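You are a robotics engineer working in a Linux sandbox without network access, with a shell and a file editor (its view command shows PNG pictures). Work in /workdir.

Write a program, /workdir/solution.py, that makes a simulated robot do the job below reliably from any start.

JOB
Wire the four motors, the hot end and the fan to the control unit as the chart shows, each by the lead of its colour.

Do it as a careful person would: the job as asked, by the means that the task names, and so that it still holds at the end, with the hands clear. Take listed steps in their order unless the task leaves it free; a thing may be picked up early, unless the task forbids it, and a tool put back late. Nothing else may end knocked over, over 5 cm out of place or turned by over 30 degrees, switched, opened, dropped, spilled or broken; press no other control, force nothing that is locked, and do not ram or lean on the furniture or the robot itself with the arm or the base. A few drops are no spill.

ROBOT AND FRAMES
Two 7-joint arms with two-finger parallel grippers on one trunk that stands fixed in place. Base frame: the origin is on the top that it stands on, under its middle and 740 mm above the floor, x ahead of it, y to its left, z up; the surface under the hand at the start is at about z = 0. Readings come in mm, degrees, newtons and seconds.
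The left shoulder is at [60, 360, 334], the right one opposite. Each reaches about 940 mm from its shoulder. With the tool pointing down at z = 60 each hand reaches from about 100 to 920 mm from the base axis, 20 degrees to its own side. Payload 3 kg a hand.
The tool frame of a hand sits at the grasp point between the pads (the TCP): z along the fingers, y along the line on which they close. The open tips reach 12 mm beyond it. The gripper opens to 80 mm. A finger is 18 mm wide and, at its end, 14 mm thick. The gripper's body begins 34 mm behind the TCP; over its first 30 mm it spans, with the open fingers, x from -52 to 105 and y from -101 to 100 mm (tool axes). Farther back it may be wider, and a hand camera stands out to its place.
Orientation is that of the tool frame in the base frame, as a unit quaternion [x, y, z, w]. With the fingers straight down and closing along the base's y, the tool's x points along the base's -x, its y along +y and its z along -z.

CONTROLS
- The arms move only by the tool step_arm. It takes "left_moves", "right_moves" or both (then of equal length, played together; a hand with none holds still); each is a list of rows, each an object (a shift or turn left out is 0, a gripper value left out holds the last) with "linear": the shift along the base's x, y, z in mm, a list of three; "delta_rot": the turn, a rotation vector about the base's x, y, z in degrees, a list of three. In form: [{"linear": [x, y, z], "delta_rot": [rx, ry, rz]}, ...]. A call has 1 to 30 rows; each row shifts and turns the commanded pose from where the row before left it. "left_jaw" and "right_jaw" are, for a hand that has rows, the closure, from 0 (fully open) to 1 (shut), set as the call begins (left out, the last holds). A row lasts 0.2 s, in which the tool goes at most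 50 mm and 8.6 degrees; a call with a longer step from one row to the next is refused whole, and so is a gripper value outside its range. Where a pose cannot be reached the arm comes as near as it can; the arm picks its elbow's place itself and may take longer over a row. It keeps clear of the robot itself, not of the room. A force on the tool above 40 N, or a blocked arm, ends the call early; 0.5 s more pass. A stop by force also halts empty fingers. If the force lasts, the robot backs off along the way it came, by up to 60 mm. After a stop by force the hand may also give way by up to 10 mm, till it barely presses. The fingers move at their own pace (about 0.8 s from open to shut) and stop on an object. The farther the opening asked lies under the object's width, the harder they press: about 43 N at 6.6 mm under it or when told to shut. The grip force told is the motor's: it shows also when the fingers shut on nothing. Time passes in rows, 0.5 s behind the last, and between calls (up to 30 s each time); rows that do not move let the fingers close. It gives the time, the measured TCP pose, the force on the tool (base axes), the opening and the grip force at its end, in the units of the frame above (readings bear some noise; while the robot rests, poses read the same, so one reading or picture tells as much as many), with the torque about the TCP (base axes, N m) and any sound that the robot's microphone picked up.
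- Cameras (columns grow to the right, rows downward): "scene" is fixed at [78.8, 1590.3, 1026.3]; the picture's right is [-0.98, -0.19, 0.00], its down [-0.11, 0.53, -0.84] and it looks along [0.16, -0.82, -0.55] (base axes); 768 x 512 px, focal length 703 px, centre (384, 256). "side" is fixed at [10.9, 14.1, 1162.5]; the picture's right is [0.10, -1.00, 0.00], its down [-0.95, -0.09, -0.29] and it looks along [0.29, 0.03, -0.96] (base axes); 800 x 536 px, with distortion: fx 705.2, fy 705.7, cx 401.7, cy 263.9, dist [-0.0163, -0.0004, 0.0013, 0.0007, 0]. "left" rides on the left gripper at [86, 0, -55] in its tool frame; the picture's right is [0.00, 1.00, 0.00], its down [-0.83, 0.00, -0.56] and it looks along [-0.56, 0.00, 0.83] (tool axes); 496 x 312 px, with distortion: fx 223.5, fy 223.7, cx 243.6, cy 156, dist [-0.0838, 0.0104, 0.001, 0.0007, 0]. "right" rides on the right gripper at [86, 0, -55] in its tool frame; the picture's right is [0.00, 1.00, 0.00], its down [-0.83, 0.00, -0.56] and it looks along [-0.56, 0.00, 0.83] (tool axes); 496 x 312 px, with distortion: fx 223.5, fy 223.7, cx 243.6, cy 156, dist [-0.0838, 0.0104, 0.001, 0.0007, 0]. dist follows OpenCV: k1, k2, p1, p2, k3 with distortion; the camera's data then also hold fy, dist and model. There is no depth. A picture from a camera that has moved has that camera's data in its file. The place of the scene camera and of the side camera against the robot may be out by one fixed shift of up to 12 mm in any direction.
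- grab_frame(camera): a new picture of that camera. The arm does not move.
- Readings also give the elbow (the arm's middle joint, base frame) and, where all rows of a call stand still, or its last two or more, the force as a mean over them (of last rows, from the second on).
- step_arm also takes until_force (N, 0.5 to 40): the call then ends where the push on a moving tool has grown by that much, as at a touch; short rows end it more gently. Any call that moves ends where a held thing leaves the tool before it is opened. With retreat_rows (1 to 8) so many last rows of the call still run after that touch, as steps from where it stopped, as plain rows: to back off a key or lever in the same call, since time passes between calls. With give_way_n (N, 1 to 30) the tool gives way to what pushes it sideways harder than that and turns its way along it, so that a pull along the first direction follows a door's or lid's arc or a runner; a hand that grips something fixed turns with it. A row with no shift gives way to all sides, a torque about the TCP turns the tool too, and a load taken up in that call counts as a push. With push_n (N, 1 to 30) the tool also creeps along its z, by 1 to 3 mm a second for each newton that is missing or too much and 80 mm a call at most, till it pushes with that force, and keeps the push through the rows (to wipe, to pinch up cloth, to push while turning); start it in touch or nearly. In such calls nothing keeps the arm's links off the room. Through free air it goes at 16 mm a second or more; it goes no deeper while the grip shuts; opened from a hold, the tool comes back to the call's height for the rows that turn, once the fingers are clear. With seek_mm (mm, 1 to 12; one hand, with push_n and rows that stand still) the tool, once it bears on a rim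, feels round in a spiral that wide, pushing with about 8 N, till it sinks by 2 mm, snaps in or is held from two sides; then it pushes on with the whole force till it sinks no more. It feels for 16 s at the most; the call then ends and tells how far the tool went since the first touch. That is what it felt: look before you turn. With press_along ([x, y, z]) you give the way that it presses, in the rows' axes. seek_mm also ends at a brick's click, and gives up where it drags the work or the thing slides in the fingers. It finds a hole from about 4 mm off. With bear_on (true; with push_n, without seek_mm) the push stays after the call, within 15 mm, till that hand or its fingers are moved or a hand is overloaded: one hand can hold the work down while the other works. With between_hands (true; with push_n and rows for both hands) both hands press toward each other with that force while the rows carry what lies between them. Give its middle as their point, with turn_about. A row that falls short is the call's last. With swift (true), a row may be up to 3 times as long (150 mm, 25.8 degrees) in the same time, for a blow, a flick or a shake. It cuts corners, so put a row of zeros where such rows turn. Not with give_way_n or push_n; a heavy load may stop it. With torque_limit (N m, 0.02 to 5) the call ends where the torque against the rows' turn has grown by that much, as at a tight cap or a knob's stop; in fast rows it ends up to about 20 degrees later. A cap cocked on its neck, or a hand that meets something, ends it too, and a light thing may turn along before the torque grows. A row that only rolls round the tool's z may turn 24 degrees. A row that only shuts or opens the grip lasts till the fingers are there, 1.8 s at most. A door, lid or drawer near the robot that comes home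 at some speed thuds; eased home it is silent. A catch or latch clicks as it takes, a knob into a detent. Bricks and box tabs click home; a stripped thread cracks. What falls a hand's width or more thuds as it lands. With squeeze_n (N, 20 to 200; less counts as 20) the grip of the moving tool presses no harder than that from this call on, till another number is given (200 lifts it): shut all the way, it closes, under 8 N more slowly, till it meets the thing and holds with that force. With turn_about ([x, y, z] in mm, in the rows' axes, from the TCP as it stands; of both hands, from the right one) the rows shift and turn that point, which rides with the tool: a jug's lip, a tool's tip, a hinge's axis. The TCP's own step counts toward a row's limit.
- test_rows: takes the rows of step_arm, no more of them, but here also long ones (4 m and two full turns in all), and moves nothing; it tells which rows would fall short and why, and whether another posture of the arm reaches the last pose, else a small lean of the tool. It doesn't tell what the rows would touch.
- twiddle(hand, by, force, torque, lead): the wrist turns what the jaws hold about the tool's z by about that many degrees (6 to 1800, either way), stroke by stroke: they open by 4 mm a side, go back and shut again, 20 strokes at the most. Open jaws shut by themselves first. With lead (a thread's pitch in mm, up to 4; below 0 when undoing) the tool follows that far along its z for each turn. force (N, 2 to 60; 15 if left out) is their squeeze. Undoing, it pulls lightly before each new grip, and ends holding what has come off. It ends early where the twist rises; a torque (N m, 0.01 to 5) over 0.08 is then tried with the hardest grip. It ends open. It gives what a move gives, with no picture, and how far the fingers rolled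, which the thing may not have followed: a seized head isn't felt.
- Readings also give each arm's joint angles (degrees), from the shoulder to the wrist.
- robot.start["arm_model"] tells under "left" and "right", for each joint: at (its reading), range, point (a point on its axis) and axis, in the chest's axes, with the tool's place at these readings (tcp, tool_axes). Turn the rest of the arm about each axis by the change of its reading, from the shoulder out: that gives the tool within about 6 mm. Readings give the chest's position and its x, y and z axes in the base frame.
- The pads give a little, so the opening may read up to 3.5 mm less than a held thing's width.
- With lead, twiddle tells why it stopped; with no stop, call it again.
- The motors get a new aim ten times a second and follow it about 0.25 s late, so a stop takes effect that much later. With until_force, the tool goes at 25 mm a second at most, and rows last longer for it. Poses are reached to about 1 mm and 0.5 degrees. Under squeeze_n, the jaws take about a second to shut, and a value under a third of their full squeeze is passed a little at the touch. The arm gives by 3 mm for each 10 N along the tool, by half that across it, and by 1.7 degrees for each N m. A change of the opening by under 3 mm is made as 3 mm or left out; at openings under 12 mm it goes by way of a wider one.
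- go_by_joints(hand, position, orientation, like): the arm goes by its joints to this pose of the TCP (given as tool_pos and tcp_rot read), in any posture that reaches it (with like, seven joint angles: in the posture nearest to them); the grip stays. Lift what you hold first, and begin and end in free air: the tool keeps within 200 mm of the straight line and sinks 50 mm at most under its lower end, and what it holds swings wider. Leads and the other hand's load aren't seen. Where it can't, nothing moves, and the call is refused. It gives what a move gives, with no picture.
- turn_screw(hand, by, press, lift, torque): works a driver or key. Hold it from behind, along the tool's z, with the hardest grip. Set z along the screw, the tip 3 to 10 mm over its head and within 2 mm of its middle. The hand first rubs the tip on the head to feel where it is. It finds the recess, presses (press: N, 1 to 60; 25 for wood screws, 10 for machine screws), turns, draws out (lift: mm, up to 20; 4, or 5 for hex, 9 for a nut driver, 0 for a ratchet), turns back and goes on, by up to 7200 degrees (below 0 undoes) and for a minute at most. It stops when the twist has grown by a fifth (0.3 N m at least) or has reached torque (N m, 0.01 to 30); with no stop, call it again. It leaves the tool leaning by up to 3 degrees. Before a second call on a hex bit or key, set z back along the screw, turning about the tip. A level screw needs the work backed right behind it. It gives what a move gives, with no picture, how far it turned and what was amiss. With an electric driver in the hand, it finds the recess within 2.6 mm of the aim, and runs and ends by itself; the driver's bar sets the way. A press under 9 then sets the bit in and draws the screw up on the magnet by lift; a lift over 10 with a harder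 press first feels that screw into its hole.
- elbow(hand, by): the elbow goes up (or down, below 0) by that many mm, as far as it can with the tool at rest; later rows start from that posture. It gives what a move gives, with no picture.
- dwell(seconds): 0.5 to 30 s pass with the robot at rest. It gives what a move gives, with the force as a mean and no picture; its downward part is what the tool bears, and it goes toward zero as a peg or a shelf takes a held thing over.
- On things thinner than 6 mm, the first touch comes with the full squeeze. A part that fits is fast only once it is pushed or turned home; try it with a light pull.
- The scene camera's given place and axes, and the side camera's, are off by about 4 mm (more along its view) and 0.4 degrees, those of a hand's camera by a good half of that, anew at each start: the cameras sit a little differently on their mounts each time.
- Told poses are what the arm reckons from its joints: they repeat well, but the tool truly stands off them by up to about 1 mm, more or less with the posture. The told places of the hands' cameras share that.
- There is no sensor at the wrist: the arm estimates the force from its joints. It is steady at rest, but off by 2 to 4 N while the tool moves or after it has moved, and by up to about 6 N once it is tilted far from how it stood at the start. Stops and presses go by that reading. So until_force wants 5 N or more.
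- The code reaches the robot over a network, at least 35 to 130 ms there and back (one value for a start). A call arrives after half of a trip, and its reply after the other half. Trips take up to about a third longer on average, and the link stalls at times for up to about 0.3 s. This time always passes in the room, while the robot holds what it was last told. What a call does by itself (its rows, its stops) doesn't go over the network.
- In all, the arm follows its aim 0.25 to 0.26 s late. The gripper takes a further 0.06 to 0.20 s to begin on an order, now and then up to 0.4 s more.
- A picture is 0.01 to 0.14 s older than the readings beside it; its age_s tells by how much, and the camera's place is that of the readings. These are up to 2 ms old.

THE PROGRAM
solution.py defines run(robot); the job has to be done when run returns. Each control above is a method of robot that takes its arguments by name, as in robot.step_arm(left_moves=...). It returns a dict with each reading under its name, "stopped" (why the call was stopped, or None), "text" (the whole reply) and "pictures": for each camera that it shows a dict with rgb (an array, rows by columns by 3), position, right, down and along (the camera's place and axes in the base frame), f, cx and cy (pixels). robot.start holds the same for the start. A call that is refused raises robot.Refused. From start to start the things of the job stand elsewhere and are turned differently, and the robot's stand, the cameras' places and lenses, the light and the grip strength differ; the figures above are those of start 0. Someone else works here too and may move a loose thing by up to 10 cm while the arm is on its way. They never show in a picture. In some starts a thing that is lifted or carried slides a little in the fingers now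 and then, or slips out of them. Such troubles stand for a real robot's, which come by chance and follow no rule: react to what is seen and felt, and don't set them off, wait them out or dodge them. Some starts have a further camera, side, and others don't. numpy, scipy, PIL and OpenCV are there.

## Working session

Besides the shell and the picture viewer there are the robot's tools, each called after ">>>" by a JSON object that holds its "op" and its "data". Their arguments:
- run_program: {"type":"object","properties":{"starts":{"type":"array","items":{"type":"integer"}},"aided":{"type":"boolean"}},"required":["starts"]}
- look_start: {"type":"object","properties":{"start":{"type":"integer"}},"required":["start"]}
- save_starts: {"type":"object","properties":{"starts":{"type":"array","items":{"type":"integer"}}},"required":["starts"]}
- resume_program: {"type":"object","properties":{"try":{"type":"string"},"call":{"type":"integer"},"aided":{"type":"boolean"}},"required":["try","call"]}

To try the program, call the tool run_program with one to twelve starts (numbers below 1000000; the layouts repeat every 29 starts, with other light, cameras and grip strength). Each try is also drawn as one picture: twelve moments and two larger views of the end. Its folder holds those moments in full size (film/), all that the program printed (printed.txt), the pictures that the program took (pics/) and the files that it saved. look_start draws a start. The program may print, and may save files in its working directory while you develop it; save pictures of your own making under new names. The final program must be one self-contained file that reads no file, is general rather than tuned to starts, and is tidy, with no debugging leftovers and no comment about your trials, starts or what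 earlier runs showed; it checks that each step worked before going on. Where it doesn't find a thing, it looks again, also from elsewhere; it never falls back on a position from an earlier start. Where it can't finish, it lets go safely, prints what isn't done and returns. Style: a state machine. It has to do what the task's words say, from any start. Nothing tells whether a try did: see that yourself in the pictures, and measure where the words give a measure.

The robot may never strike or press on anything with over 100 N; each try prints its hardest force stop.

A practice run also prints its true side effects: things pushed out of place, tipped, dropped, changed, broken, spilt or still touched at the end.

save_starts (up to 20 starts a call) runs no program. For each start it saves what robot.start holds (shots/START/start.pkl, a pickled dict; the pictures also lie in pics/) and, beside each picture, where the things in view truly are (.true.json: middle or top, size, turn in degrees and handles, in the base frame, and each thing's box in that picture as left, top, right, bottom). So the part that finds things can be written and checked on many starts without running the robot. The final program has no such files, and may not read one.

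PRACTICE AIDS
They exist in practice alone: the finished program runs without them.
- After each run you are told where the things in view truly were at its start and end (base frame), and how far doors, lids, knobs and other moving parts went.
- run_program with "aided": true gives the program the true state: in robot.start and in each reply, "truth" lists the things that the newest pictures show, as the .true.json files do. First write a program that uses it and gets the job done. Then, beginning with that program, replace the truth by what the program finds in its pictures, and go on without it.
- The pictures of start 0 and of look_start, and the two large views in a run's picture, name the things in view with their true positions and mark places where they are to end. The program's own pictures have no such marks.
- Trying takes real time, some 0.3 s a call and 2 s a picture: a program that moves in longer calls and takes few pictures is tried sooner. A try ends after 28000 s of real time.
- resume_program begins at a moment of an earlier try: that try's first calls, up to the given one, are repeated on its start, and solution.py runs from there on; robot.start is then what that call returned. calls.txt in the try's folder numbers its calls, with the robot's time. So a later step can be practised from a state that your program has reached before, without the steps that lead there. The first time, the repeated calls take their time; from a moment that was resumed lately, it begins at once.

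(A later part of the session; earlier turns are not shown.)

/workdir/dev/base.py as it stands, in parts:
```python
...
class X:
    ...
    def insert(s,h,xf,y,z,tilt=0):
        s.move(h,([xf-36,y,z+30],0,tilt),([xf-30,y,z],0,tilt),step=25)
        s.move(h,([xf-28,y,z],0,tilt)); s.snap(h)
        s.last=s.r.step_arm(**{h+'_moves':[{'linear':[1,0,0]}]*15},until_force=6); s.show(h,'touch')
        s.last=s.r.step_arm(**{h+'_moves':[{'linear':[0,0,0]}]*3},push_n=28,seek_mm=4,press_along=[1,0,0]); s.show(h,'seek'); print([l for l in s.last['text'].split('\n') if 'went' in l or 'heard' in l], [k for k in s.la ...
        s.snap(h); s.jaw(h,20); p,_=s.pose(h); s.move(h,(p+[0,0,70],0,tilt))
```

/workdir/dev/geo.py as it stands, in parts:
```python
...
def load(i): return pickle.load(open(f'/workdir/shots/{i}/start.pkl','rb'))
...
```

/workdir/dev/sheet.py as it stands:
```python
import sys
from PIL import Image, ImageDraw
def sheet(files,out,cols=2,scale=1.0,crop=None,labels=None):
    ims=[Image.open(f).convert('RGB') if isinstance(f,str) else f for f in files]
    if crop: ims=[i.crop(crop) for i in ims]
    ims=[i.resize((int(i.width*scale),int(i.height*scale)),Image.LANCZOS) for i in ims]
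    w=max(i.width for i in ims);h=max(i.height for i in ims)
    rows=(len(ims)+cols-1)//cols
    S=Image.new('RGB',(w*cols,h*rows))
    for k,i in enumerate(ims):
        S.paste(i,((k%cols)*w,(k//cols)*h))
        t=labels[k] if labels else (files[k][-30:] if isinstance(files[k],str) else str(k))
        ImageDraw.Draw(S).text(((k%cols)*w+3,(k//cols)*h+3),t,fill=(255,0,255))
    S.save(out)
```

>>> {"op": "run_program", "data": {"starts": [1,3,4,6,9,10,17,20,22,23,27,28], "aided": true}}

```text
start 1: the program ran to its end; ended at 74 s after 75 calls; force stops 0; side effects: none; picture: runs/011_start1/film.png
truly, at the start (base frame, mm): red lead middle [173.0, 25.0, 3.0]; red plug middle [231.0, -149.0, 6.0], turned -161.0 degrees; red plug middle [115.0, 198.0, 6.0], turned 19.0 degrees; green lead middle [427.0, 88.0, 3.0]; green plug middle [447.0, -94.0, 6.0], turned -174.0 degrees; green plug middle [408.0, 270.0, 6.0], turned 6.0 degrees; blue lead middle [418.0, -30.0, 3.0]; blue plug middle [438.0, -212.0, 6.0], turned -174.0 degrees; blue plug middle [398.0, 152.0, 6.0], turned 6.0 degrees; yellow lead middle [339.0, -309.0, 3.0]; yellow plug middle [401.0, -481.0, 6.0], turned -160.0 degrees; yellow plug middle [276.0, -137.0, 6.0], turned 20.0 degrees; orange lead middle [391.0, -433.0, 4.0]; orange plug middle [407.0, -614.0, 6.0], turned -179.0 degrees; orange plug middle [401.0, -248.0, 6.0], turned 1.0 degrees; purple lead middle [315.0, -380.0, 4.0]
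truly, at the end (base frame, mm): red lead middle [172.0, 24.0, 3.0]; red plug middle [231.0, -149.0, 6.0], turned -161.0 degrees; red plug middle [115.0, 197.0, 6.0], turned 18.0 degrees; green lead middle [427.0, 88.0, 3.0]; green plug middle [447.0, -94.0, 6.0], turned -174.0 degrees; green plug middle [408.0, 270.0, 6.0], turned 6.0 degrees; blue lead middle [418.0, -30.0, 3.0]; blue plug middle [438.0, -212.0, 6.0], turned -174.0 degrees; blue plug middle [398.0, 152.0, 6.0], turned 6.0 degrees; yellow lead middle [338.0, -307.0, 3.0]; yellow plug middle [400.0, -478.0, 6.0], turned -161.0 degrees; yellow plug middle [275.0, -136.0, 6.0], turned 20.0 degrees; orange lead middle [392.0, -433.0, 4.0]; orange plug middle [407.0, -614.0, 6.0], turned -179.0 degrees; orange plug middle [401.0, -249.0, 6.0], turned 1.0 degrees; purple lead middle [314.0, -380.0, 4.0]
[(0.74, array([528.1655097 , 525.83668011,   0.        ]), -2), (0.81, array([ 465.1, -161.7,    0. ]), 0)]
grasp 30.3 left [ 277.3 -139.7   16.2] -250.0 0.2 F [0.5, -0.7, 2.7] w 15.0 [ 6.590e+01  3.340e+01  6.000e-01  1.256e+02  1.000e-01  2.120e+01
 -1.838e+02]  
grasp 44.0 left [ 229.2 -143.3   16.9] -70.9 5.8 F [-0.7, 0.1, 2.8] w 15.0 [ 7.090e+01  3.170e+01  4.000e-01  1.321e+02 -1.000e-01  1.030e+01
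  5.000e-01]  
grasp 66.2 right [ 407.2 -608.1   18.6] -89.1 -0.1 F [-2.2, -0.3, 1.2] w 14.8 [-26.8  23.2  -5.7 148.   14.7   9.1  42.5]  
real 58.119508266448975 74.1

start 3: the program ran to its end; ended at 67 s after 75 calls; force stops 0; side effects: none; picture: runs/011_start3/film.png
truly, at the start (base frame, mm): red lead middle [292.0, 228.0, 5.0]; red plug middle [334.0, 51.0, 6.0], turned -165.0 degrees; red plug middle [240.0, 401.0, 6.0], turned 22.0 degrees; green lead middle [284.0, 177.0, 3.0]; green plug middle [276.0, -4.0, 6.0], turned -180.0 degrees; green plug middle [292.0, 359.0, 6.0], turned 5.0 degrees; blue lead middle [367.0, 225.0, 3.0]; blue plug middle [373.0, 42.0, 6.0], turned -178.0 degrees; blue plug middle [362.0, 408.0, 6.0], turned 2.0 degrees; yellow lead middle [195.0, -157.0, 3.0]; yellow plug middle [231.0, -337.0, 6.0], turned -169.0 degrees; yellow plug middle [159.0, 22.0, 6.0], turned 11.0 degrees; orange lead middle [317.0, -328.0, 3.0]; orange plug middle [315.0, -511.0, 6.0], turned 180.0 degrees; orange plug middle [318.0, -145.0, 6.0], turned 0.0 degrees; purple lead middle [419.0, -182.0, 3.0]
truly, at the end (base frame, mm): red lead middle [293.0, 225.0, 5.0]; red plug middle [336.0, 48.0, 6.0], turned -167.0 degrees; red plug middle [241.0, 400.0, 6.0], turned 20.0 degrees; green lead middle [284.0, 175.0, 3.0]; green plug middle [276.0, -7.0, 6.0], turned -180.0 degrees; green plug middle [293.0, 357.0, 6.0], turned -1.0 degrees; blue lead middle [367.0, 225.0, 3.0]; blue plug middle [373.0, 42.0, 6.0], turned -178.0 degrees; blue plug middle [362.0, 408.0, 6.0], turned 2.0 degrees; yellow lead middle [195.0, -157.0, 3.0]; yellow plug middle [231.0, -337.0, 6.0], turned -169.0 degrees; yellow plug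 middle [159.0, 22.0, 6.0], turned 11.0 degrees; orange lead middle [318.0, -326.0, 3.0]; orange plug middle [315.0, -508.0, 6.0], turned 179.0 degrees; orange plug middle [319.0, -144.0, 6.0], turned 0.0 degrees; purple lead middle [419.0, -182.0, 3.0]
[(0.84, array([466.7, -62.1,   0. ]), 0), (0.84, array([463.8, -68. ,   0. ]), 0)]
grasp 23.9 left [333.4  55.9  16.3] -74.9 5.9 F [-2.6, -0.8, 2.9] w 15.2 [ 42.9  23.1   7.6 153.4  18.3  -1.7 -43.5]  
grasp 34.7 left [276.3   0.8  17.1] -90.2 0.0 F [-2.2, -0.3, 3.6] w 14.8 [ 57.6  22.8   0.9 149.5  -2.    7.7 -29.6]  
grasp 58.8 right [ 319.  -153.7   18.5] 90.2 -0.0 F [0.0, 0.2, 1.1] w 14.8 [ 3.900e+01  1.710e+01 -1.000e-01  1.646e+02  1.000e+00 -1.900e+00
 -5.220e+01]  
real 54.341145277023315 67.3

start 4: the program ran to its end; ended at 64 s after 75 calls; force stops 0; side effects: none; picture: runs/011_start4/film.png
truly, at the start (base frame, mm): red lead middle [213.0, 264.0, 3.0]; red plug middle [158.0, 89.0, 6.0], turned 162.0 degrees; red plug middle [268.0, 439.0, 6.0], turned -18.0 degrees; green lead middle [401.0, 311.0, 3.0]; green plug middle [395.0, 129.0, 6.0], turned -178.0 degrees; green plug middle [404.0, 494.0, 6.0], turned 4.0 degrees; blue lead middle [361.0, 258.0, 3.0]; blue plug middle [381.0, 78.0, 6.0], turned -168.0 degrees; blue plug middle [380.0, 438.0, 6.0], turned -14.0 degrees; yellow lead middle [253.0, -116.0, 4.0]; yellow plug middle [234.0, -298.0, 6.0], turned 175.0 degrees; yellow plug middle [272.0, 65.0, 6.0], turned -5.0 degrees; orange lead middle [232.0, -183.0, 3.0]; orange plug middle [283.0, -359.0, 6.0], turned -164.0 degrees; orange plug middle [180.0, -7.0, 6.0], turned 16.0 degrees; purple lead middle [438.0, -271.0, 3.0]
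truly, at the end (base frame, mm): red lead middle [213.0, 264.0, 3.0]; red plug middle [158.0, 89.0, 6.0], turned 162.0 degrees; red plug middle [268.0, 439.0, 6.0], turned -18.0 degrees; green lead middle [403.0, 313.0, 3.0]; green plug middle [395.0, 131.0, 6.0], turned 179.0 degrees; green plug middle [405.0, 495.0, 6.0], turned 4.0 degrees; blue lead middle [364.0, 257.0, 3.0]; blue plug middle [380.0, 77.0, 6.0], turned -170.0 degrees; blue plug middle [381.0, 438.0, 6.0], turned -13.0 degrees; yellow lead middle [255.0, -115.0, 3.0]; yellow plug middle [234.0, -297.0, 6.0], turned 174.0 degrees; yellow plug middle [272.0, 66.0, 6.0], turned -5.0 degrees; orange lead middle [231.0, -183.0, 3.0]; orange plug middle [283.0, -359.0, 6.0], turned -164.0 degrees; orange plug middle [180.0, -7.0, 6.0], turned 16.0 degrees; purple lead middle [438.0, -271.0, 3.0]
[(0.87, array([463.1,  32.7,   0. ]), 0), (0.88, array([463.2,  39.3,   0. ]), 0)]
grasp 23.0 left [378.9 433.2  17.8] 75.5 0.1 F [-1.2, -2.2, 1.5] w 14.7 [-1.270e+01  1.710e+01  1.000e-01  1.651e+02  9.000e-01 -2.100e+00
  6.190e+01]  
grasp 33.0 left [403.8 488.1  17.6] 94.1 -0.1 F [-1.2, -0.6, 1.2] w 14.7 [-20.7  19.3   0.5 158.7   1.5   1.7  72.3]  
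grasp 55.5 right [271.2  63.9  17.7] 85.1 6.1 F [-1.0, 0.9, -1.3] w 15.0 [ 58.5  27.    4.7 142.8   3.8   4.8 -26.4]  
real 51.290738344192505 63.7

start 6: the program ran to its end; ended at 85 s after 89 calls; force stops 1, the hardest at 40 N; side effects: none; picture: runs/011_start6/film.png
truly, at the start (base frame, mm): red lead middle [204.0, 240.0, 3.0]; red plug middle [239.0, 61.0, 6.0], turned -169.0 degrees; red plug middle [168.0, 420.0, 6.0], turned 11.0 degrees; green lead middle [412.0, 332.0, 3.0]; green plug middle [387.0, 151.0, 6.0], turned 167.0 degrees; green plug middle [436.0, 514.0, 6.0], turned -3.0 degrees; blue lead middle [426.0, 162.0, 3.0]; blue plug middle [418.0, -21.0, 6.0], turned 177.0 degrees; blue plug middle [435.0, 345.0, 6.0], turned -3.0 degrees; yellow lead middle [298.0, -256.0, 3.0]; yellow plug middle [314.0, -438.0, 6.0], turned -175.0 degrees; yellow plug middle [278.0, -76.0, 6.0], turned 4.0 degrees; orange lead middle [293.0, -213.0, 4.0]; orange plug middle [264.0, -393.0, 6.0], turned 173.0 degrees; orange plug middle [315.0, -33.0, 6.0], turned -5.0 degrees; purple lead middle [327.0, -108.0, 6.0]
truly, at the end (base frame, mm): red lead middle [203.0, 239.0, 3.0]; red plug middle [239.0, 60.0, 6.0], turned -168.0 degrees; red plug middle [168.0, 418.0, 6.0], turned 11.0 degrees; green lead middle [411.0, 332.0, 3.0]; green plug middle [388.0, 152.0, 6.0], turned 168.0 degrees; green plug middle [437.0, 514.0, 6.0], turned -3.0 degrees; blue lead middle [426.0, 162.0, 3.0]; blue plug middle [418.0, -21.0, 6.0], turned 177.0 degrees; blue plug middle [435.0, 345.0, 6.0], turned -3.0 degrees; yellow lead middle [296.0, -255.0, 3.0]; yellow plug middle [314.0, -437.0, 6.0], turned -175.0 degrees; yellow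 plug middle [278.0, -74.0, 6.0], turned 5.0 degrees; orange lead middle [292.0, -214.0, 4.0]; orange plug middle [264.0, -394.0, 6.0], turned 170.0 degrees; orange plug middle [312.0, -33.0, 6.0], turned -4.0 degrees; purple lead middle [331.0, -108.0, 3.0]
[(0.85, array([462.5,  42.4,   0. ]), 0), (0.88, array([463.4,  39.8,   0. ]), 0)]
grasp 25.0 left [435.7 506.5  15.9] 86.8 6.1 F [-1.3, 1.5, 1.9] w 15.1 [ -8.1  22.6 -13.1 153.1 -14.9   2.7  81.6]  
grasp 39.7 left [238.7  61.9  15.6] -79.2 0.5 F [0.7, 2.5, 1.6] w 15.1 [ 58.9  18.7  -0.7 161.9  -3.9  -1.2 -17. ]  
grasp 64.7 right [278.  -79.3  15.4] 93.5 5.9 F [0.5, -0.5, 1.2] w 15.1 [ 40.1  21.6  20.2 157.9  51.5  -4.8 -86.4]  
grasp 75.9 right [315.3 -34.9  17.3] 85.4 -0.1 F [0.4, 1.1, -0.1] w 16.2 [ 56.8  22.3  -3.  150.6   8.6   7.1 -39.8]  
the right arm did not arrive: stopped in row 3 (right hand): the force on the tool passed its limit at 40 N (the readings are from after the stop); the commanded pose is now the measured one
real 81.11937737464905 84.8

start 9: the program ran to its end; ended at 94 s after 89 calls; force stops 1, the hardest at 40 N; side effects: none; picture: runs/011_start9/film.png
truly, at the start (base frame, mm): red lead middle [212.0, 254.0, 3.0]; red plug middle [204.0, 71.0, 6.0], turned 178.0 degrees; red plug middle [219.0, 437.0, 6.0], turned -2.0 degrees; green lead middle [378.0, 390.0, 4.0]; green plug middle [407.0, 211.0, 6.0], turned -166.0 degrees; green plug middle [355.0, 570.0, 6.0], turned 9.0 degrees; blue lead middle [417.0, 299.0, 3.0]; blue plug middle [459.0, 121.0, 6.0], turned -167.0 degrees; blue plug middle [377.0, 477.0, 9.0], turned 10.0 degrees; yellow lead middle [179.0, -42.0, 3.0]; yellow plug middle [231.0, -217.0, 6.0], turned -163.0 degrees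; yellow plug middle [127.0, 134.0, 6.0], turned 17.0 degrees; orange lead middle [414.0, -102.0, 3.0]; orange plug middle [418.0, -285.0, 6.0], turned -179.0 degrees; orange plug middle [411.0, 81.0, 6.0], turned 1.0 degrees; purple lead middle [328.0, -121.0, 3.0]
truly, at the end (base frame, mm): red lead middle [210.0, 253.0, 3.0]; red plug middle [205.0, 71.0, 6.0], turned 179.0 degrees; red plug middle [218.0, 435.0, 6.0], turned -3.0 degrees; green lead middle [381.0, 389.0, 4.0]; green plug middle [408.0, 209.0, 6.0], turned -171.0 degrees; green plug middle [355.0, 569.0, 6.0], turned 8.0 degrees; blue lead middle [417.0, 301.0, 3.0]; blue plug middle [458.0, 123.0, 6.0], turned -167.0 degrees; blue plug middle [377.0, 478.0, 9.0], turned 10.0 degrees; yellow lead middle [179.0, -42.0, 3.0]; yellow plug middle [231.0, -217.0, 6.0], turned -163.0 degrees; yellow plug middle [127.0, 134.0, 6.0], turned 17.0 degrees; orange lead middle [414.0, -104.0, 3.0]; orange plug middle [419.0, -286.0, 6.0], turned -179.0 degrees; orange plug middle [411.0, 78.0, 6.0], turned 1.0 degrees; purple lead middle [328.0, -121.0, 3.0]
[(0.86, array([463.2,  90. ,   0. ]), 0), (0.88, array([465. ,  85.3,   0. ]), 0)]
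grasp 27.0 left [377.8 470.8  17. ] 100.0 0.1 F [1.8, 0.5, 1.1] w 15.3 [-19.   17.8  -0.2 163.6   0.2  -1.6  80.7]  
grasp 38.4 left [355.2 565.7  17.9] 99.2 -0.0 F [0.5, 0.9, 0.4] w 14.9 [-3.420e+01  1.880e+01  1.000e-01  1.599e+02  3.500e+00  1.000e+00
  6.170e+01]  
grasp 66.6 right [204.4  73.9  17.3] 268.1 0.0 F [-0.8, 0.2, -0.5] w 14.9 [  68.9   25.6    1.9  142.8   -4.    11.7 -193.5]  
the right arm did not arrive: stopped in row 3 (right hand): the force on the tool passed its limit at 40 N (the readings are from after the stop); the commanded pose is now the measured one
grasp 84.4 right [ 417.  -283.6   16. ] -89.0 0.1 F [0.0, 0.7, -0.4] w 15.1 [ 12.3  19.5  -0.3 158.7  -0.8   1.9 101.8]  
real 75.78084182739258 93.7

start 10: the program ran to its end; ended at 28 s after 30 calls; force stops 0; side effects: none; picture: runs/011_start10/film.png
truly, at the start (base frame, mm): red lead middle [391.0, 346.0, 3.0]; red plug middle [446.0, 171.0, 6.0], turned -162.0 degrees; red plug middle [335.0, 520.0, 6.0], turned 18.0 degrees; green lead middle [238.0, 203.0, 5.0]; green plug middle [168.0, 34.0, 6.0], turned 158.0 degrees; green plug middle [296.0, 377.0, 7.0], turned -19.0 degrees; blue lead middle [340.0, 298.0, 3.0]; blue plug middle [397.0, 124.0, 6.0], turned -162.0 degrees; blue plug middle [283.0, 472.0, 6.0], turned 18.0 degrees; yellow lead middle [220.0, -74.0, 3.0]; yellow plug middle [241.0, -256.0, 6.0], turned -174.0 degrees; yellow plug middle [200.0, 107.0, 6.0], turned 6.0 degrees; orange lead middle [387.0, -280.0, 3.0]; orange plug middle [343.0, -457.0, 6.0], turned 166.0 degrees; orange plug middle [431.0, -102.0, 6.0], turned -14.0 degrees; purple lead middle [370.0, -205.0, 3.0]
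truly, at the end (base frame, mm): red lead middle [391.0, 346.0, 3.0]; red plug middle [446.0, 171.0, 6.0], turned -162.0 degrees; red plug middle [335.0, 520.0, 6.0], turned 18.0 degrees; green lead middle [238.0, 203.0, 5.0]; green plug middle [168.0, 34.0, 6.0], turned 158.0 degrees; green plug middle [296.0, 377.0, 7.0], turned -19.0 degrees; blue lead middle [340.0, 298.0, 3.0]; blue plug middle [397.0, 124.0, 6.0], turned -162.0 degrees; blue plug middle [283.0, 472.0, 6.0], turned 18.0 degrees; yellow lead middle [220.0, -74.0, 3.0]; yellow plug middle [241.0, -256.0, 6.0], turned -174.0 degrees; yellow plug middle [200.0, 107.0, 6.0], turned 6.0 degrees; orange lead middle [387.0, -280.0, 3.0]; orange plug middle [343.0, -457.0, 6.0], turned 166.0 degrees; orange plug middle [431.0, -102.0, 6.0], turned -14.0 degrees; purple lead middle [370.0, -205.0, 3.0]
[(0.87, array([466.4,  39.9,   0. ]), 0), (0.9, array([463.5,  37.8,   0. ]), 0)]
real 18.995466470718384 28.1

start 17: the program ran to its end; ended at 73 s after 75 calls; force stops 0; side effects: none; picture: runs/011_start17/film.png
truly, at the start (base frame, mm): red lead middle [180.0, 71.0, 3.0]; red plug middle [194.0, -112.0, 6.0], turned -176.0 degrees; red plug middle [165.0, 253.0, 6.0], turned 4.0 degrees; green lead middle [392.0, 34.0, 4.0]; green plug middle [431.0, -143.0, 6.0], turned -174.0 degrees; green plug middle [305.0, 189.0, 6.0], turned 44.0 degrees; blue lead middle [381.0, 156.0, 3.0]; blue plug middle [359.0, -25.0, 6.0], turned 176.0 degrees; blue plug middle [392.0, 338.0, 6.0], turned 1.0 degrees; yellow lead middle [179.0, -209.0, 3.0]; yellow plug middle [225.0, -386.0, 6.0], turned -165.0 degrees; yellow plug middle [132.0, -32.0, 6.0], turned 15.0 degrees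; orange lead middle [251.0, -230.0, 3.0]; orange plug middle [289.0, -409.0, 6.0], turned -168.0 degrees; orange plug middle [214.0, -51.0, 6.0], turned 12.0 degrees; purple lead middle [338.0, -259.0, 3.0]
truly, at the end (base frame, mm): red lead middle [182.0, 71.0, 3.0]; red plug middle [200.0, -112.0, 6.0], turned -172.0 degrees; red plug middle [165.0, 253.0, 6.0], turned 4.0 degrees; green lead middle [391.0, 34.0, 4.0]; green plug middle [432.0, -142.0, 6.0], turned -172.0 degrees; green plug middle [305.0, 190.0, 6.0], turned 43.0 degrees; blue lead middle [381.0, 156.0, 3.0]; blue plug middle [359.0, -25.0, 6.0], turned 176.0 degrees; blue plug middle [392.0, 338.0, 6.0], turned 1.0 degrees; yellow lead middle [179.0, -209.0, 3.0]; yellow plug middle [225.0, -386.0, 6.0], turned -165.0 degrees; yellow plug middle [132.0, -32.0, 6.0], turned 15.0 degrees; orange lead middle [253.0, -226.0, 3.0]; orange plug middle [289.0, -405.0, 6.0], turned -169.0 degrees; orange plug middle [214.0, -48.0, 6.0], turned 13.0 degrees; purple lead middle [338.0, -259.0, 3.0]
[(0.86, array([460.8, -61.7,   0. ]), 0), (0.88, array([465.8, -55.8,   0. ]), 0)]
grasp 27.6 left [311.4 182.2  16.9] -226.0 6.1 F [2.1, 0.1, 1.2] w 15.2 [  36.8   15.4   -2.6  165.1   -7.7    5.5 -183.9]  
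grasp 38.5 left [214.3 -54.   17.1] -258.0 6.0 F [1.2, -1.8, 0.8] w 15.2 [  67.    24.7    2.   141.9   -5.2   19.4 -184.3]  
grasp 65.1 right [215.5 -53.5  16.5] 102.0 0.2 F [0.7, 2.4, 0.5] w 15.2 [ 62.6  18.2   0.  162.4  -1.8  -0.7 -37.5]  
real 63.2809636592865 73.3

start 20: the program ran to its end; ended at 81 s after 90 calls; force stops 0; side effects: none; picture: runs/011_start20/film.png
truly, at the start (base frame, mm): red lead middle [302.0, 361.0, 3.0]; red plug middle [234.0, 191.0, 6.0], turned 158.0 degrees; red plug middle [369.0, 531.0, 6.0], turned -22.0 degrees; green lead middle [371.0, 225.0, 3.0]; green plug middle [396.0, 46.0, 6.0], turned -177.0 degrees; green plug middle [302.0, 391.0, 6.0], turned 31.0 degrees; blue lead middle [351.0, 237.0, 4.0]; blue plug middle [316.0, 59.0, 6.0], turned 171.0 degrees; blue plug middle [365.0, 418.0, 6.0], turned 5.0 degrees; yellow lead middle [223.0, -228.0, 3.0]; yellow plug middle [239.0, -410.0, 6.0], turned -175.0 degrees; yellow plug middle [208.0, -46.0, 6.0], turned 5.0 degrees; orange lead middle [289.0, -220.0, 3.0]; orange plug middle [279.0, -403.0, 6.0], turned 177.0 degrees; orange plug middle [299.0, -37.0, 6.0], turned -3.0 degrees; purple lead middle [440.0, -210.0, 3.0]
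truly, at the end (base frame, mm): red lead middle [305.0, 362.0, 3.0]; red plug middle [235.0, 193.0, 6.0], turned 158.0 degrees; red plug middle [370.0, 532.0, 6.0], turned -21.0 degrees; green lead middle [370.0, 226.0, 3.0]; green plug middle [396.0, 46.0, 6.0], turned -177.0 degrees; green plug middle [307.0, 396.0, 6.0], turned 27.0 degrees; blue lead middle [347.0, 238.0, 4.0]; blue plug middle [316.0, 58.0, 6.0], turned 171.0 degrees; blue plug middle [365.0, 419.0, 6.0], turned -1.0 degrees; yellow lead middle [224.0, -226.0, 3.0]; yellow plug middle [238.0, -407.0, 6.0], turned -175.0 degrees; yellow plug middle [208.0, -44.0, 6.0], turned 5.0 degrees; orange lead middle [290.0, -218.0, 3.0]; orange plug middle [279.0, -400.0, 6.0], turned 177.0 degrees; orange plug middle [300.0, -36.0, 6.0], turned -3.0 degrees; purple lead middle [440.0, -210.0, 3.0]
[(0.85, array([464.8,  44.7,   0. ]), 0), (0.88, array([461.6,  39.5,   0. ]), 0)]
grasp 26.7 left [316.9  67.5  17. ] -99.4 5.9 F [-1.2, 0.1, 1.0] w 15.2 [ 40.9  21.8  12.  154.9  32.1  -0.4 -79.6]  
grasp 38.9 left [366.2 524.3  15.7] 68.0 -0.3 F [-0.9, -0.2, 1.6] w 15.2 [-2.880e+01  1.860e+01  4.000e-01  1.615e+02 -1.000e-01  2.000e-01
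  3.970e+01]  
grasp 62.4 right [299.5 -43.3  16. ] 87.0 5.8 F [-1.7, -1.1, 0.8] w 15.2 [ 45.9  22.5  10.4 154.7  24.8  -2.1 -56.5]  
grasp 72.5 right [209.1 -53.1  17.2] 94.9 -0.1 F [-1.0, 0.0, 1.0] w 14.9 [ 61.8  17.9   0.6 162.7  -6.   -0.4 -26.6]  
real 66.3675971031189 81.0

start 22: the program ran to its end; ended at 56 s after 60 calls; force stops 0; side effects: none; picture: runs/011_start22/film.png
truly, at the start (base frame, mm): red lead middle [253.0, 237.0, 3.0]; red plug middle [266.0, 55.0, 6.0], turned -176.0 degrees; red plug middle [240.0, 420.0, 6.0], turned 4.0 degrees; green lead middle [390.0, 340.0, 4.0]; green plug middle [436.0, 164.0, 6.0], turned -166.0 degrees; green plug middle [346.0, 518.0, 6.0], turned 14.0 degrees; blue lead middle [412.0, 258.0, 3.0]; blue plug middle [409.0, 76.0, 6.0], turned 178.0 degrees; blue plug middle [418.0, 441.0, 6.0], turned -4.0 degrees; yellow lead middle [192.0, -129.0, 3.0]; yellow plug middle [212.0, -311.0, 6.0], turned -174.0 degrees; yellow plug middle [172.0, 53.0, 6.0], turned 6.0 degrees; orange lead middle [385.0, -286.0, 3.0]; orange plug middle [375.0, -468.0, 6.0], turned 177.0 degrees; orange plug middle [395.0, -103.0, 6.0], turned -3.0 degrees; purple lead middle [419.0, -208.0, 3.0]
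truly, at the end (base frame, mm): red lead middle [252.0, 236.0, 3.0]; red plug middle [266.0, 54.0, 6.0], turned -176.0 degrees; red plug middle [240.0, 418.0, 6.0], turned 4.0 degrees; green lead middle [391.0, 341.0, 4.0]; green plug middle [436.0, 164.0, 6.0], turned -165.0 degrees; green plug middle [346.0, 518.0, 6.0], turned 14.0 degrees; blue lead middle [412.0, 258.0, 3.0]; blue plug middle [409.0, 76.0, 6.0], turned 178.0 degrees; blue plug middle [418.0, 441.0, 6.0], turned -4.0 degrees; yellow lead middle [192.0, -129.0, 3.0]; yellow plug middle [212.0, -311.0, 6.0], turned -174.0 degrees; yellow plug middle [172.0, 53.0, 6.0], turned 6.0 degrees; orange lead middle [385.0, -286.0, 3.0]; orange plug middle [375.0, -468.0, 6.0], turned 177.0 degrees; orange plug middle [395.0, -103.0, 6.0], turned -3.0 degrees; purple lead middle [419.0, -208.0, 3.0]
[(0.83, array([462.1,  34.9,   0. ]), 0), (0.84, array([465.4,  41.3,   0. ]), 0)]
grasp 24.4 left [346.9 511.9  18. ] 103.6 0.2 F [-1.0, -2.4, 3.1] w 14.8 [-26.5  17.   -0.4 165.5   2.9  -2.5  73.9]  
grasp 37.1 left [264.8  62.1  17.9] -85.9 -0.1 F [-1.8, -2.0, 3.8] w 14.8 [ 54.   18.8   1.  159.4  -1.5   2.  -29.6]  
real 40.2168710231781 55.8

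start 23: the program ran to its end; ended at 72 s after 75 calls; force stops 0; side effects: none; picture: runs/011_start23/film.png
truly, at the start (base frame, mm): red lead middle [341.0, 72.0, 3.0]; red plug middle [401.0, -101.0, 6.0], turned -161.0 degrees; red plug middle [281.0, 245.0, 6.0], turned 19.0 degrees; green lead middle [243.0, 197.0, 3.0]; green plug middle [207.0, 16.0, 6.0], turned 163.0 degrees; green plug middle [313.0, 367.0, 6.0], turned -17.0 degrees; blue lead middle [452.0, 175.0, 3.0]; blue plug middle [428.0, -6.0, 6.0], turned 173.0 degrees; blue plug middle [475.0, 357.0, 6.0], turned -7.0 degrees; yellow lead middle [292.0, -188.0, 4.0]; yellow plug middle [248.0, -365.0, 6.0], turned 167.0 degrees; yellow plug middle [333.0, -10.0, 6.0], turned -12.0 degrees; orange lead middle [293.0, -224.0, 3.0]; orange plug middle [321.0, -405.0, 6.0], turned -171.0 degrees; orange plug middle [263.0, -44.0, 6.0], turned 9.0 degrees; purple lead middle [356.0, -290.0, 3.0]
truly, at the end (base frame, mm): red lead middle [341.0, 72.0, 3.0]; red plug middle [401.0, -101.0, 6.0], turned -161.0 degrees; red plug middle [281.0, 245.0, 6.0], turned 19.0 degrees; green lead middle [243.0, 196.0, 3.0]; green plug middle [207.0, 16.0, 6.0], turned 164.0 degrees; green plug middle [312.0, 366.0, 6.0], turned -13.0 degrees; blue lead middle [452.0, 175.0, 3.0]; blue plug middle [428.0, -6.0, 6.0], turned 173.0 degrees; blue plug middle [475.0, 357.0, 6.0], turned -7.0 degrees; yellow lead middle [293.0, -188.0, 4.0]; yellow plug middle [248.0, -365.0, 6.0], turned 167.0 degrees; yellow plug middle [333.0, -10.0, 6.0], turned -13.0 degrees; orange lead middle [292.0, -223.0, 3.0]; orange plug middle [321.0, -404.0, 6.0], turned -171.0 degrees; orange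 plug middle [263.0, -44.0, 6.0], turned 10.0 degrees; purple lead middle [356.0, -290.0, 3.0]
[(0.85, array([464.6, -54.9,   0. ]), 0), (0.85, array([465.9, -61.1,   0. ]), 0)]
grasp 23.2 left [208.2  20.1  16.5] -107.1 6.2 F [0.8, 1.3, 2.5] w 15.1 [ 55.   21.6  17.1 157.6  37.8  -4.3 -74.3]  
grasp 36.5 left [264.4 -46.2  15.8] -261.4 0.2 F [0.8, 2.3, 4.1] w 15.1 [  59.6   25.6    2.7  143.    -5.    11.8 -194.5]  
grasp 62.9 right [263.5 -49.5  16.8] 100.0 0.0 F [-0.5, -0.1, 0.3] w 15.1 [ 54.9  19.6   0.6 157.8  -5.3   2.6 -39.2]  
real 56.32184600830078 72.3

start 27: the program ran to its end; ended at 57 s after 62 calls; force stops 0; side effects: none; picture: runs/011_start27/film.png
truly, at the start (base frame, mm): red lead middle [231.0, 355.0, 3.0]; red plug middle [216.0, 172.0, 6.0], turned 175.0 degrees; red plug middle [247.0, 537.0, 6.0], turned -5.0 degrees; green lead middle [377.0, 391.0, 3.0]; green plug middle [381.0, 208.0, 6.0], turned -179.0 degrees; green plug middle [372.0, 574.0, 6.0], turned 1.0 degrees; blue lead middle [439.0, 311.0, 3.0]; blue plug middle [399.0, 133.0, 6.0], turned 167.0 degrees; blue plug middle [479.0, 490.0, 6.0], turned -13.0 degrees; yellow lead middle [184.0, -63.0, 3.0]; yellow plug middle [198.0, -246.0, 6.0], turned -175.0 degrees; yellow plug middle [169.0, 119.0, 6.0], turned 5.0 degrees; orange lead middle [258.0, -140.0, 3.0]; orange plug middle [296.0, -319.0, 6.0], turned -168.0 degrees; orange plug middle [221.0, 39.0, 6.0], turned 12.0 degrees; purple lead middle [404.0, -190.0, 3.0]
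truly, at the end (base frame, mm): red lead middle [231.0, 355.0, 3.0]; red plug middle [216.0, 172.0, 6.0], turned 175.0 degrees; red plug middle [247.0, 537.0, 6.0], turned -5.0 degrees; green lead middle [377.0, 393.0, 3.0]; green plug middle [381.0, 211.0, 6.0], turned -179.0 degrees; green plug middle [371.0, 575.0, 6.0], turned 2.0 degrees; blue lead middle [439.0, 311.0, 3.0]; blue plug middle [399.0, 133.0, 6.0], turned 167.0 degrees; blue plug middle [479.0, 490.0, 6.0], turned -13.0 degrees; yellow lead middle [184.0, -63.0, 3.0]; yellow plug middle [198.0, -246.0, 6.0], turned -175.0 degrees; yellow plug middle [169.0, 119.0, 6.0], turned 5.0 degrees; orange lead middle [259.0, -138.0, 3.0]; orange plug middle [295.0, -317.0, 6.0], turned -168.0 degrees; orange plug middle [221.0, 40.0, 6.0], turned 12.0 degrees; purple lead middle [404.0, -190.0, 3.0]
[(0.9, array([464.5,  90.5,   0. ]), 0), (0.88, array([465.5,  85.9,   0. ]), 0)]
grasp 24.6 left [371.9 569.2  16.9] 91.0 0.1 F [0.5, -0.6, 1.1] w 15.1 [-3.360e+01  1.990e+01  1.000e-01  1.573e+02  1.700e+00  2.500e+00
  5.580e+01]  
grasp 47.8 right [221.9  37.2  17.5] 102.0 -0.1 F [-0.8, 0.2, -1.4] w 14.9 [ 65.9  23.3   1.3 147.8  -2.9   9.1 -32.1]  
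the right arm has no free way
real 43.435864210128784 57.1

start 28: the program ran to its end; ended at 65 s after 60 calls; force stops 0; side effects: none; picture: runs/011_start28/film.png
truly, at the start (base frame, mm): red lead middle [189.0, -43.0, 3.0]; red plug middle [148.0, -222.0, 6.0], turned 167.0 degrees; red plug middle [230.0, 135.0, 6.0], turned -13.0 degrees; green lead middle [378.0, 166.0, 3.0]; green plug middle [427.0, -8.0, 6.0], turned -163.0 degrees; green plug middle [316.0, 336.0, 6.0], turned 25.0 degrees; blue lead middle [361.0, 145.0, 4.0]; blue plug middle [356.0, -35.0, 6.0], turned -171.0 degrees; blue plug middle [381.0, 326.0, 6.0], turned -3.0 degrees; yellow lead middle [322.0, -459.0, 3.0]; yellow plug middle [366.0, -636.0, 6.0], turned -167.0 degrees; yellow plug middle [267.0, -285.0, 6.0], turned 21.0 degrees; orange lead middle [303.0, -380.0, 5.0]; orange plug middle [304.0, -565.0, 6.0], turned -177.0 degrees; orange plug middle [284.0, -199.0, 6.0], turned 3.0 degrees; purple lead middle [279.0, -353.0, 3.0]
truly, at the end (base frame, mm): red lead middle [189.0, -43.0, 3.0]; red plug middle [148.0, -222.0, 6.0], turned 167.0 degrees; red plug middle [230.0, 135.0, 6.0], turned -13.0 degrees; green lead middle [378.0, 166.0, 3.0]; green plug middle [427.0, -8.0, 6.0], turned -163.0 degrees; green plug middle [316.0, 336.0, 6.0], turned 25.0 degrees; blue lead middle [361.0, 145.0, 4.0]; blue plug middle [356.0, -35.0, 6.0], turned -171.0 degrees; blue plug middle [381.0, 326.0, 6.0], turned -3.0 degrees; yellow lead middle [321.0, -459.0, 3.0]; yellow plug middle [365.0, -636.0, 6.0], turned -167.0 degrees; yellow plug middle [268.0, -285.0, 6.0], turned 20.0 degrees; orange lead middle [302.0, -380.0, 5.0];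 orange plug middle [304.0, -564.0, 6.0], turned -177.0 degrees; orange plug middle [284.0, -199.0, 6.0], turned 4.0 degrees; purple lead middle [279.0, -353.0, 3.0]
[(0.76, array([532.44465483,  -7.69493159,   0.        ]), 4), (0.83, array([ 461.5, -163.8,    0. ]), 0)]
grasp 28.6 left [ 283.9 -201.1   16.1] -266.9 -0.2 F [-0.2, 1.2, -0.9] w 15.2 [  64.8   39.6    3.2  112.9   -4.5   27.4 -195.7]  
grasp 56.1 right [ 364.2 -629.    17.2] -76.8 5.9 F [0.8, -0.1, 0.5] w 15.0 [-30.1  22.7 -10.  154.2  -3.5  -1.2  41.1]  
real 48.13878345489502 64.9
```

```bash
cd /workdir; tail -18 runs/011_start6/calls.txt | cut -c1-260; echo; sed -n 62,78p runs/011_start9/calls.txt | cut -c1-260; ls runs/011_start6 runs/011_start9; python3 - <<'EOF'
import pickle,glob,sys
sys.path.insert(0,'dev')
from sheet import *
ims=[];lab=[]
for s in (6,9):
    for f in sorted(glob.glob(f'runs/011_start{s}/d*.pkl'))[-10:]:
        d=pickle.load(open(f,'rb')); st=d['state']; print(f,st['time_s'],st['right_tool_pos'],st['right_joint angles'],st['right_elbow'],st['right_ft_force'])
        ims.append(Image.fromarray(d['pic']['rgb'])); lab.append(f[5:])
sheet(ims,'view/a.png',cols=4,scale=1,labels=lab)
EOF
```

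```text
72 69.4 s step_arm
73 69.5 s grab_frame
74 70.8 s go_by_joints
75 71.6 s step_arm
76 71.7 s grab_frame
77 72.8 s step_arm
78 72.9 s grab_frame
79 73.8 s step_arm
80 74.9 s step_arm
81 75.9 s step_arm
82 76.0 s grab_frame
83 77.0 s step_arm
84 77.1 s grab_frame
85 78.7 s step_arm
86 79.7 s step_arm
87 81.0 s step_arm
88 82.2 s step_arm
89 84.8 s go_by_joints

62 63.6 s step_arm
63 63.7 s grab_frame
64 64.5 s step_arm
65 65.6 s step_arm
66 66.6 s step_arm
67 66.7 s grab_frame
68 67.5 s step_arm
69 67.7 s grab_frame
70 69.2 s step_arm
71 70.3 s step_arm
72 71.5 s step_arm
73 79.2 s go_by_joints
74 80.0 s step_arm
75 80.2 s grab_frame
76 81.2 s step_arm
77 81.3 s grab_frame
78 82.2 s step_arm
runs/011_start6:
calls.txt
d000_first.pkl
d001_first.pkl
d002_survey.pkl
d003_survey.pkl
d004_rig.pkl
d005_rig.pkl
d006_pre130.pkl
d007_pre50.pkl
d008_grasp.pkl
d009_held.pkl
d010_after.pkl
d011_pre130.pkl
d012_pre50.pkl
d013_grasp.pkl
d014_held.pkl
d015_after.pkl
d016_rig.pkl
d017_rig.pkl
d018_pre130.pkl
d019_pre50.pkl
d020_grasp.pkl
d021_held.pkl
d022_after.pkl
d023_pre130.pkl
d024_pre50.pkl
d025_grasp.pkl
d026_held.pkl
film
film.png
pics
printed.txt
solution.py

runs/011_start9:
calls.txt
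d000_first.pkl
d001_first.pkl
d002_survey.pkl
d003_survey.pkl
d004_rig.pkl
d005_rig.pkl
d006_pre130.pkl
d007_pre50.pkl
d008_grasp.pkl
d009_held.pkl
d010_after.pkl
d011_pre130.pkl
d012_pre50.pkl
d013_grasp.pkl
d014_held.pkl
d015_after.pkl
d016_rig.pkl
d017_rig.pkl
d018_pre130.pkl
d019_pre50.pkl
d020_grasp.pkl
d021_held.pkl
d022_pre130.pkl
d023_pre50.pkl
d024_grasp.pkl
d025_held.pkl
d026_after.pkl
film
film.png
pics
printed.txt
solution.py
runs/011_start6/d017_rig.pkl 55.0 [443.8, -0.4, 101.1] [41.8, 19.1, 1.3, 132.2, -0.8, 28.7, 44.0] [194.1, -238.0, 606.1] [0.0, 3.3, 0.9]
runs/011_start6/d018_pre130.pkl 60.5 [277.7, -78.8, 129.4] [54.8, -7.9, -1.9, 166.8, 12.5, 16.9, -52.9] [84.0, -331.1, 657.8] [1.0, 0.6, -0.4]
runs/011_start6/d019_pre50.pkl 61.7 [279.1, -78.5, 51.3] [51.9, 11.8, 7.9, 161.5, 44.2, 2.5, -78.4] [140.0, -238.9, 626.8] [-0.2, 2.0, -0.4]
runs/011_start6/d020_grasp.pkl 64.7 [278.0, -79.3, 15.4] [40.1, 21.6, 20.2, 157.9, 51.5, -4.8, -86.4] [185.9, -217.0, 598.9] [0.5, -0.5, 1.2]
runs/011_start6/d021_held.pkl 65.7 [278.8, -78.0, 61.0] [56.4, 9.4, 3.1, 162.5, 40.4, 4.1, -74.8] [130.0, -247.1, 631.9] [0.9, 0.6, 0.6]
runs/011_start6/d022_after.pkl 69.4 [277.8, -79.7, 130.1] [64.0, -8.4, -12.6, 167.1, 6.8, 16.7, -49.0] [90.9, -338.1, 658.2] [0.1, 2.1, 0.1]
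runs/011_start6/d023_pre130.pkl 71.6 [314.3, -34.7, 129.7] [61.6, 0.8, -9.5, 154.0, 0.0, 25.3, -32.8] [113.1, -291.0, 648.9] [-0.8, -0.2, -0.7]
runs/011_start6/d024_pre50.pkl 72.8 [316.1, -36.0, 50.8] [58.3, 15.7, -5.1, 152.2, 7.5, 12.2, -39.1] [152.9, -223.9, 616.0] [1.3, 0.8, 0.2]
runs/011_start6/d025_grasp.pkl 75.9 [315.3, -34.9, 17.3] [56.8, 22.3, -3.0, 150.6, 8.6, 7.1, -39.8] [171.1, -198.1, 594.9] [0.4, 1.1, -0.1]
runs/011_start6/d026_held.pkl 77.0 [313.9, -35.7, 60.0] [59.5, 13.8, -6.2, 152.9, 6.0, 13.4, -37.3] [147.0, -230.9, 621.0] [0.4, 1.2, -1.3]
runs/011_start9/d017_rig.pkl 53.6 [445.6, 44.5, 100.2] [45.4, 23.2, 0.9, 125.4, -0.9, 31.3, 47.1] [199.9, -215.9, 592.1] [-0.8, -0.9, -0.5]
runs/011_start9/d018_pre130.pkl 62.5 [203.9, 74.1, 129.8] [67.6, 6.5, 3.9, 145.8, -1.0, 27.6, -195.8] [100.0, -249.0, 639.0] [0.4, 1.1, 0.4]
runs/011_start9/d019_pre50.pkl 63.6 [204.0, 73.9, 50.6] [69.0, 19.7, 2.2, 144.3, -2.5, 16.1, -194.7] [123.0, -187.0, 604.1] [-0.8, 1.6, 1.7]
runs/011_start9/d020_grasp.pkl 66.6 [204.4, 73.9, 17.3] [68.9, 25.6, 1.9, 142.8, -4.0, 11.7, -193.5] [133.0, -162.1, 583.0] [-0.8, 0.2, -0.5]
runs/011_start9/d021_held.pkl 67.5 [203.6, 73.0, 60.4] [67.1, 17.9, 3.8, 144.8, -4.0, 17.3, -193.6] [122.9, -196.0, 609.0] [-0.4, 0.5, 0.3]
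runs/011_start9/d022_pre130.pkl 80.0 [417.7, -283.8, 129.7] [11.8, -5.9, 0.2, 162.6, -0.3, 23.3, 101.3] [108.9, -349.1, 657.1] [1.5, -1.0, 2.6]
runs/011_start9/d023_pre50.pkl 81.2 [418.6, -283.4, 51.1] [11.8, 11.6, 0.1, 160.5, -1.1, 7.9, 101.9] [201.0, -330.1, 626.9] [-1.0, -0.7, -0.2]
runs/011_start9/d024_grasp.pkl 84.4 [417.0, -283.6, 16.0] [12.3, 19.5, -0.3, 158.7, -0.8, 1.9, 101.8] [239.0, -321.0, 603.9] [0.0, 0.7, -0.4]
runs/011_start9/d025_held.pkl 85.4 [417.9, -283.4, 60.9] [12.5, 9.3, -0.4, 161.0, -0.4, 9.8, 101.4] [190.2, -332.1, 633.0] [0.1, 0.8, -0.3]
runs/011_start9/d026_after.pkl 89.3 [417.8, -284.0, 131.0] [13.5, -6.1, -1.6, 162.7, 0.6, 23.1, 99.9] [106.8, -351.0, 657.1] [1.3, 1.6, -0.3]
```

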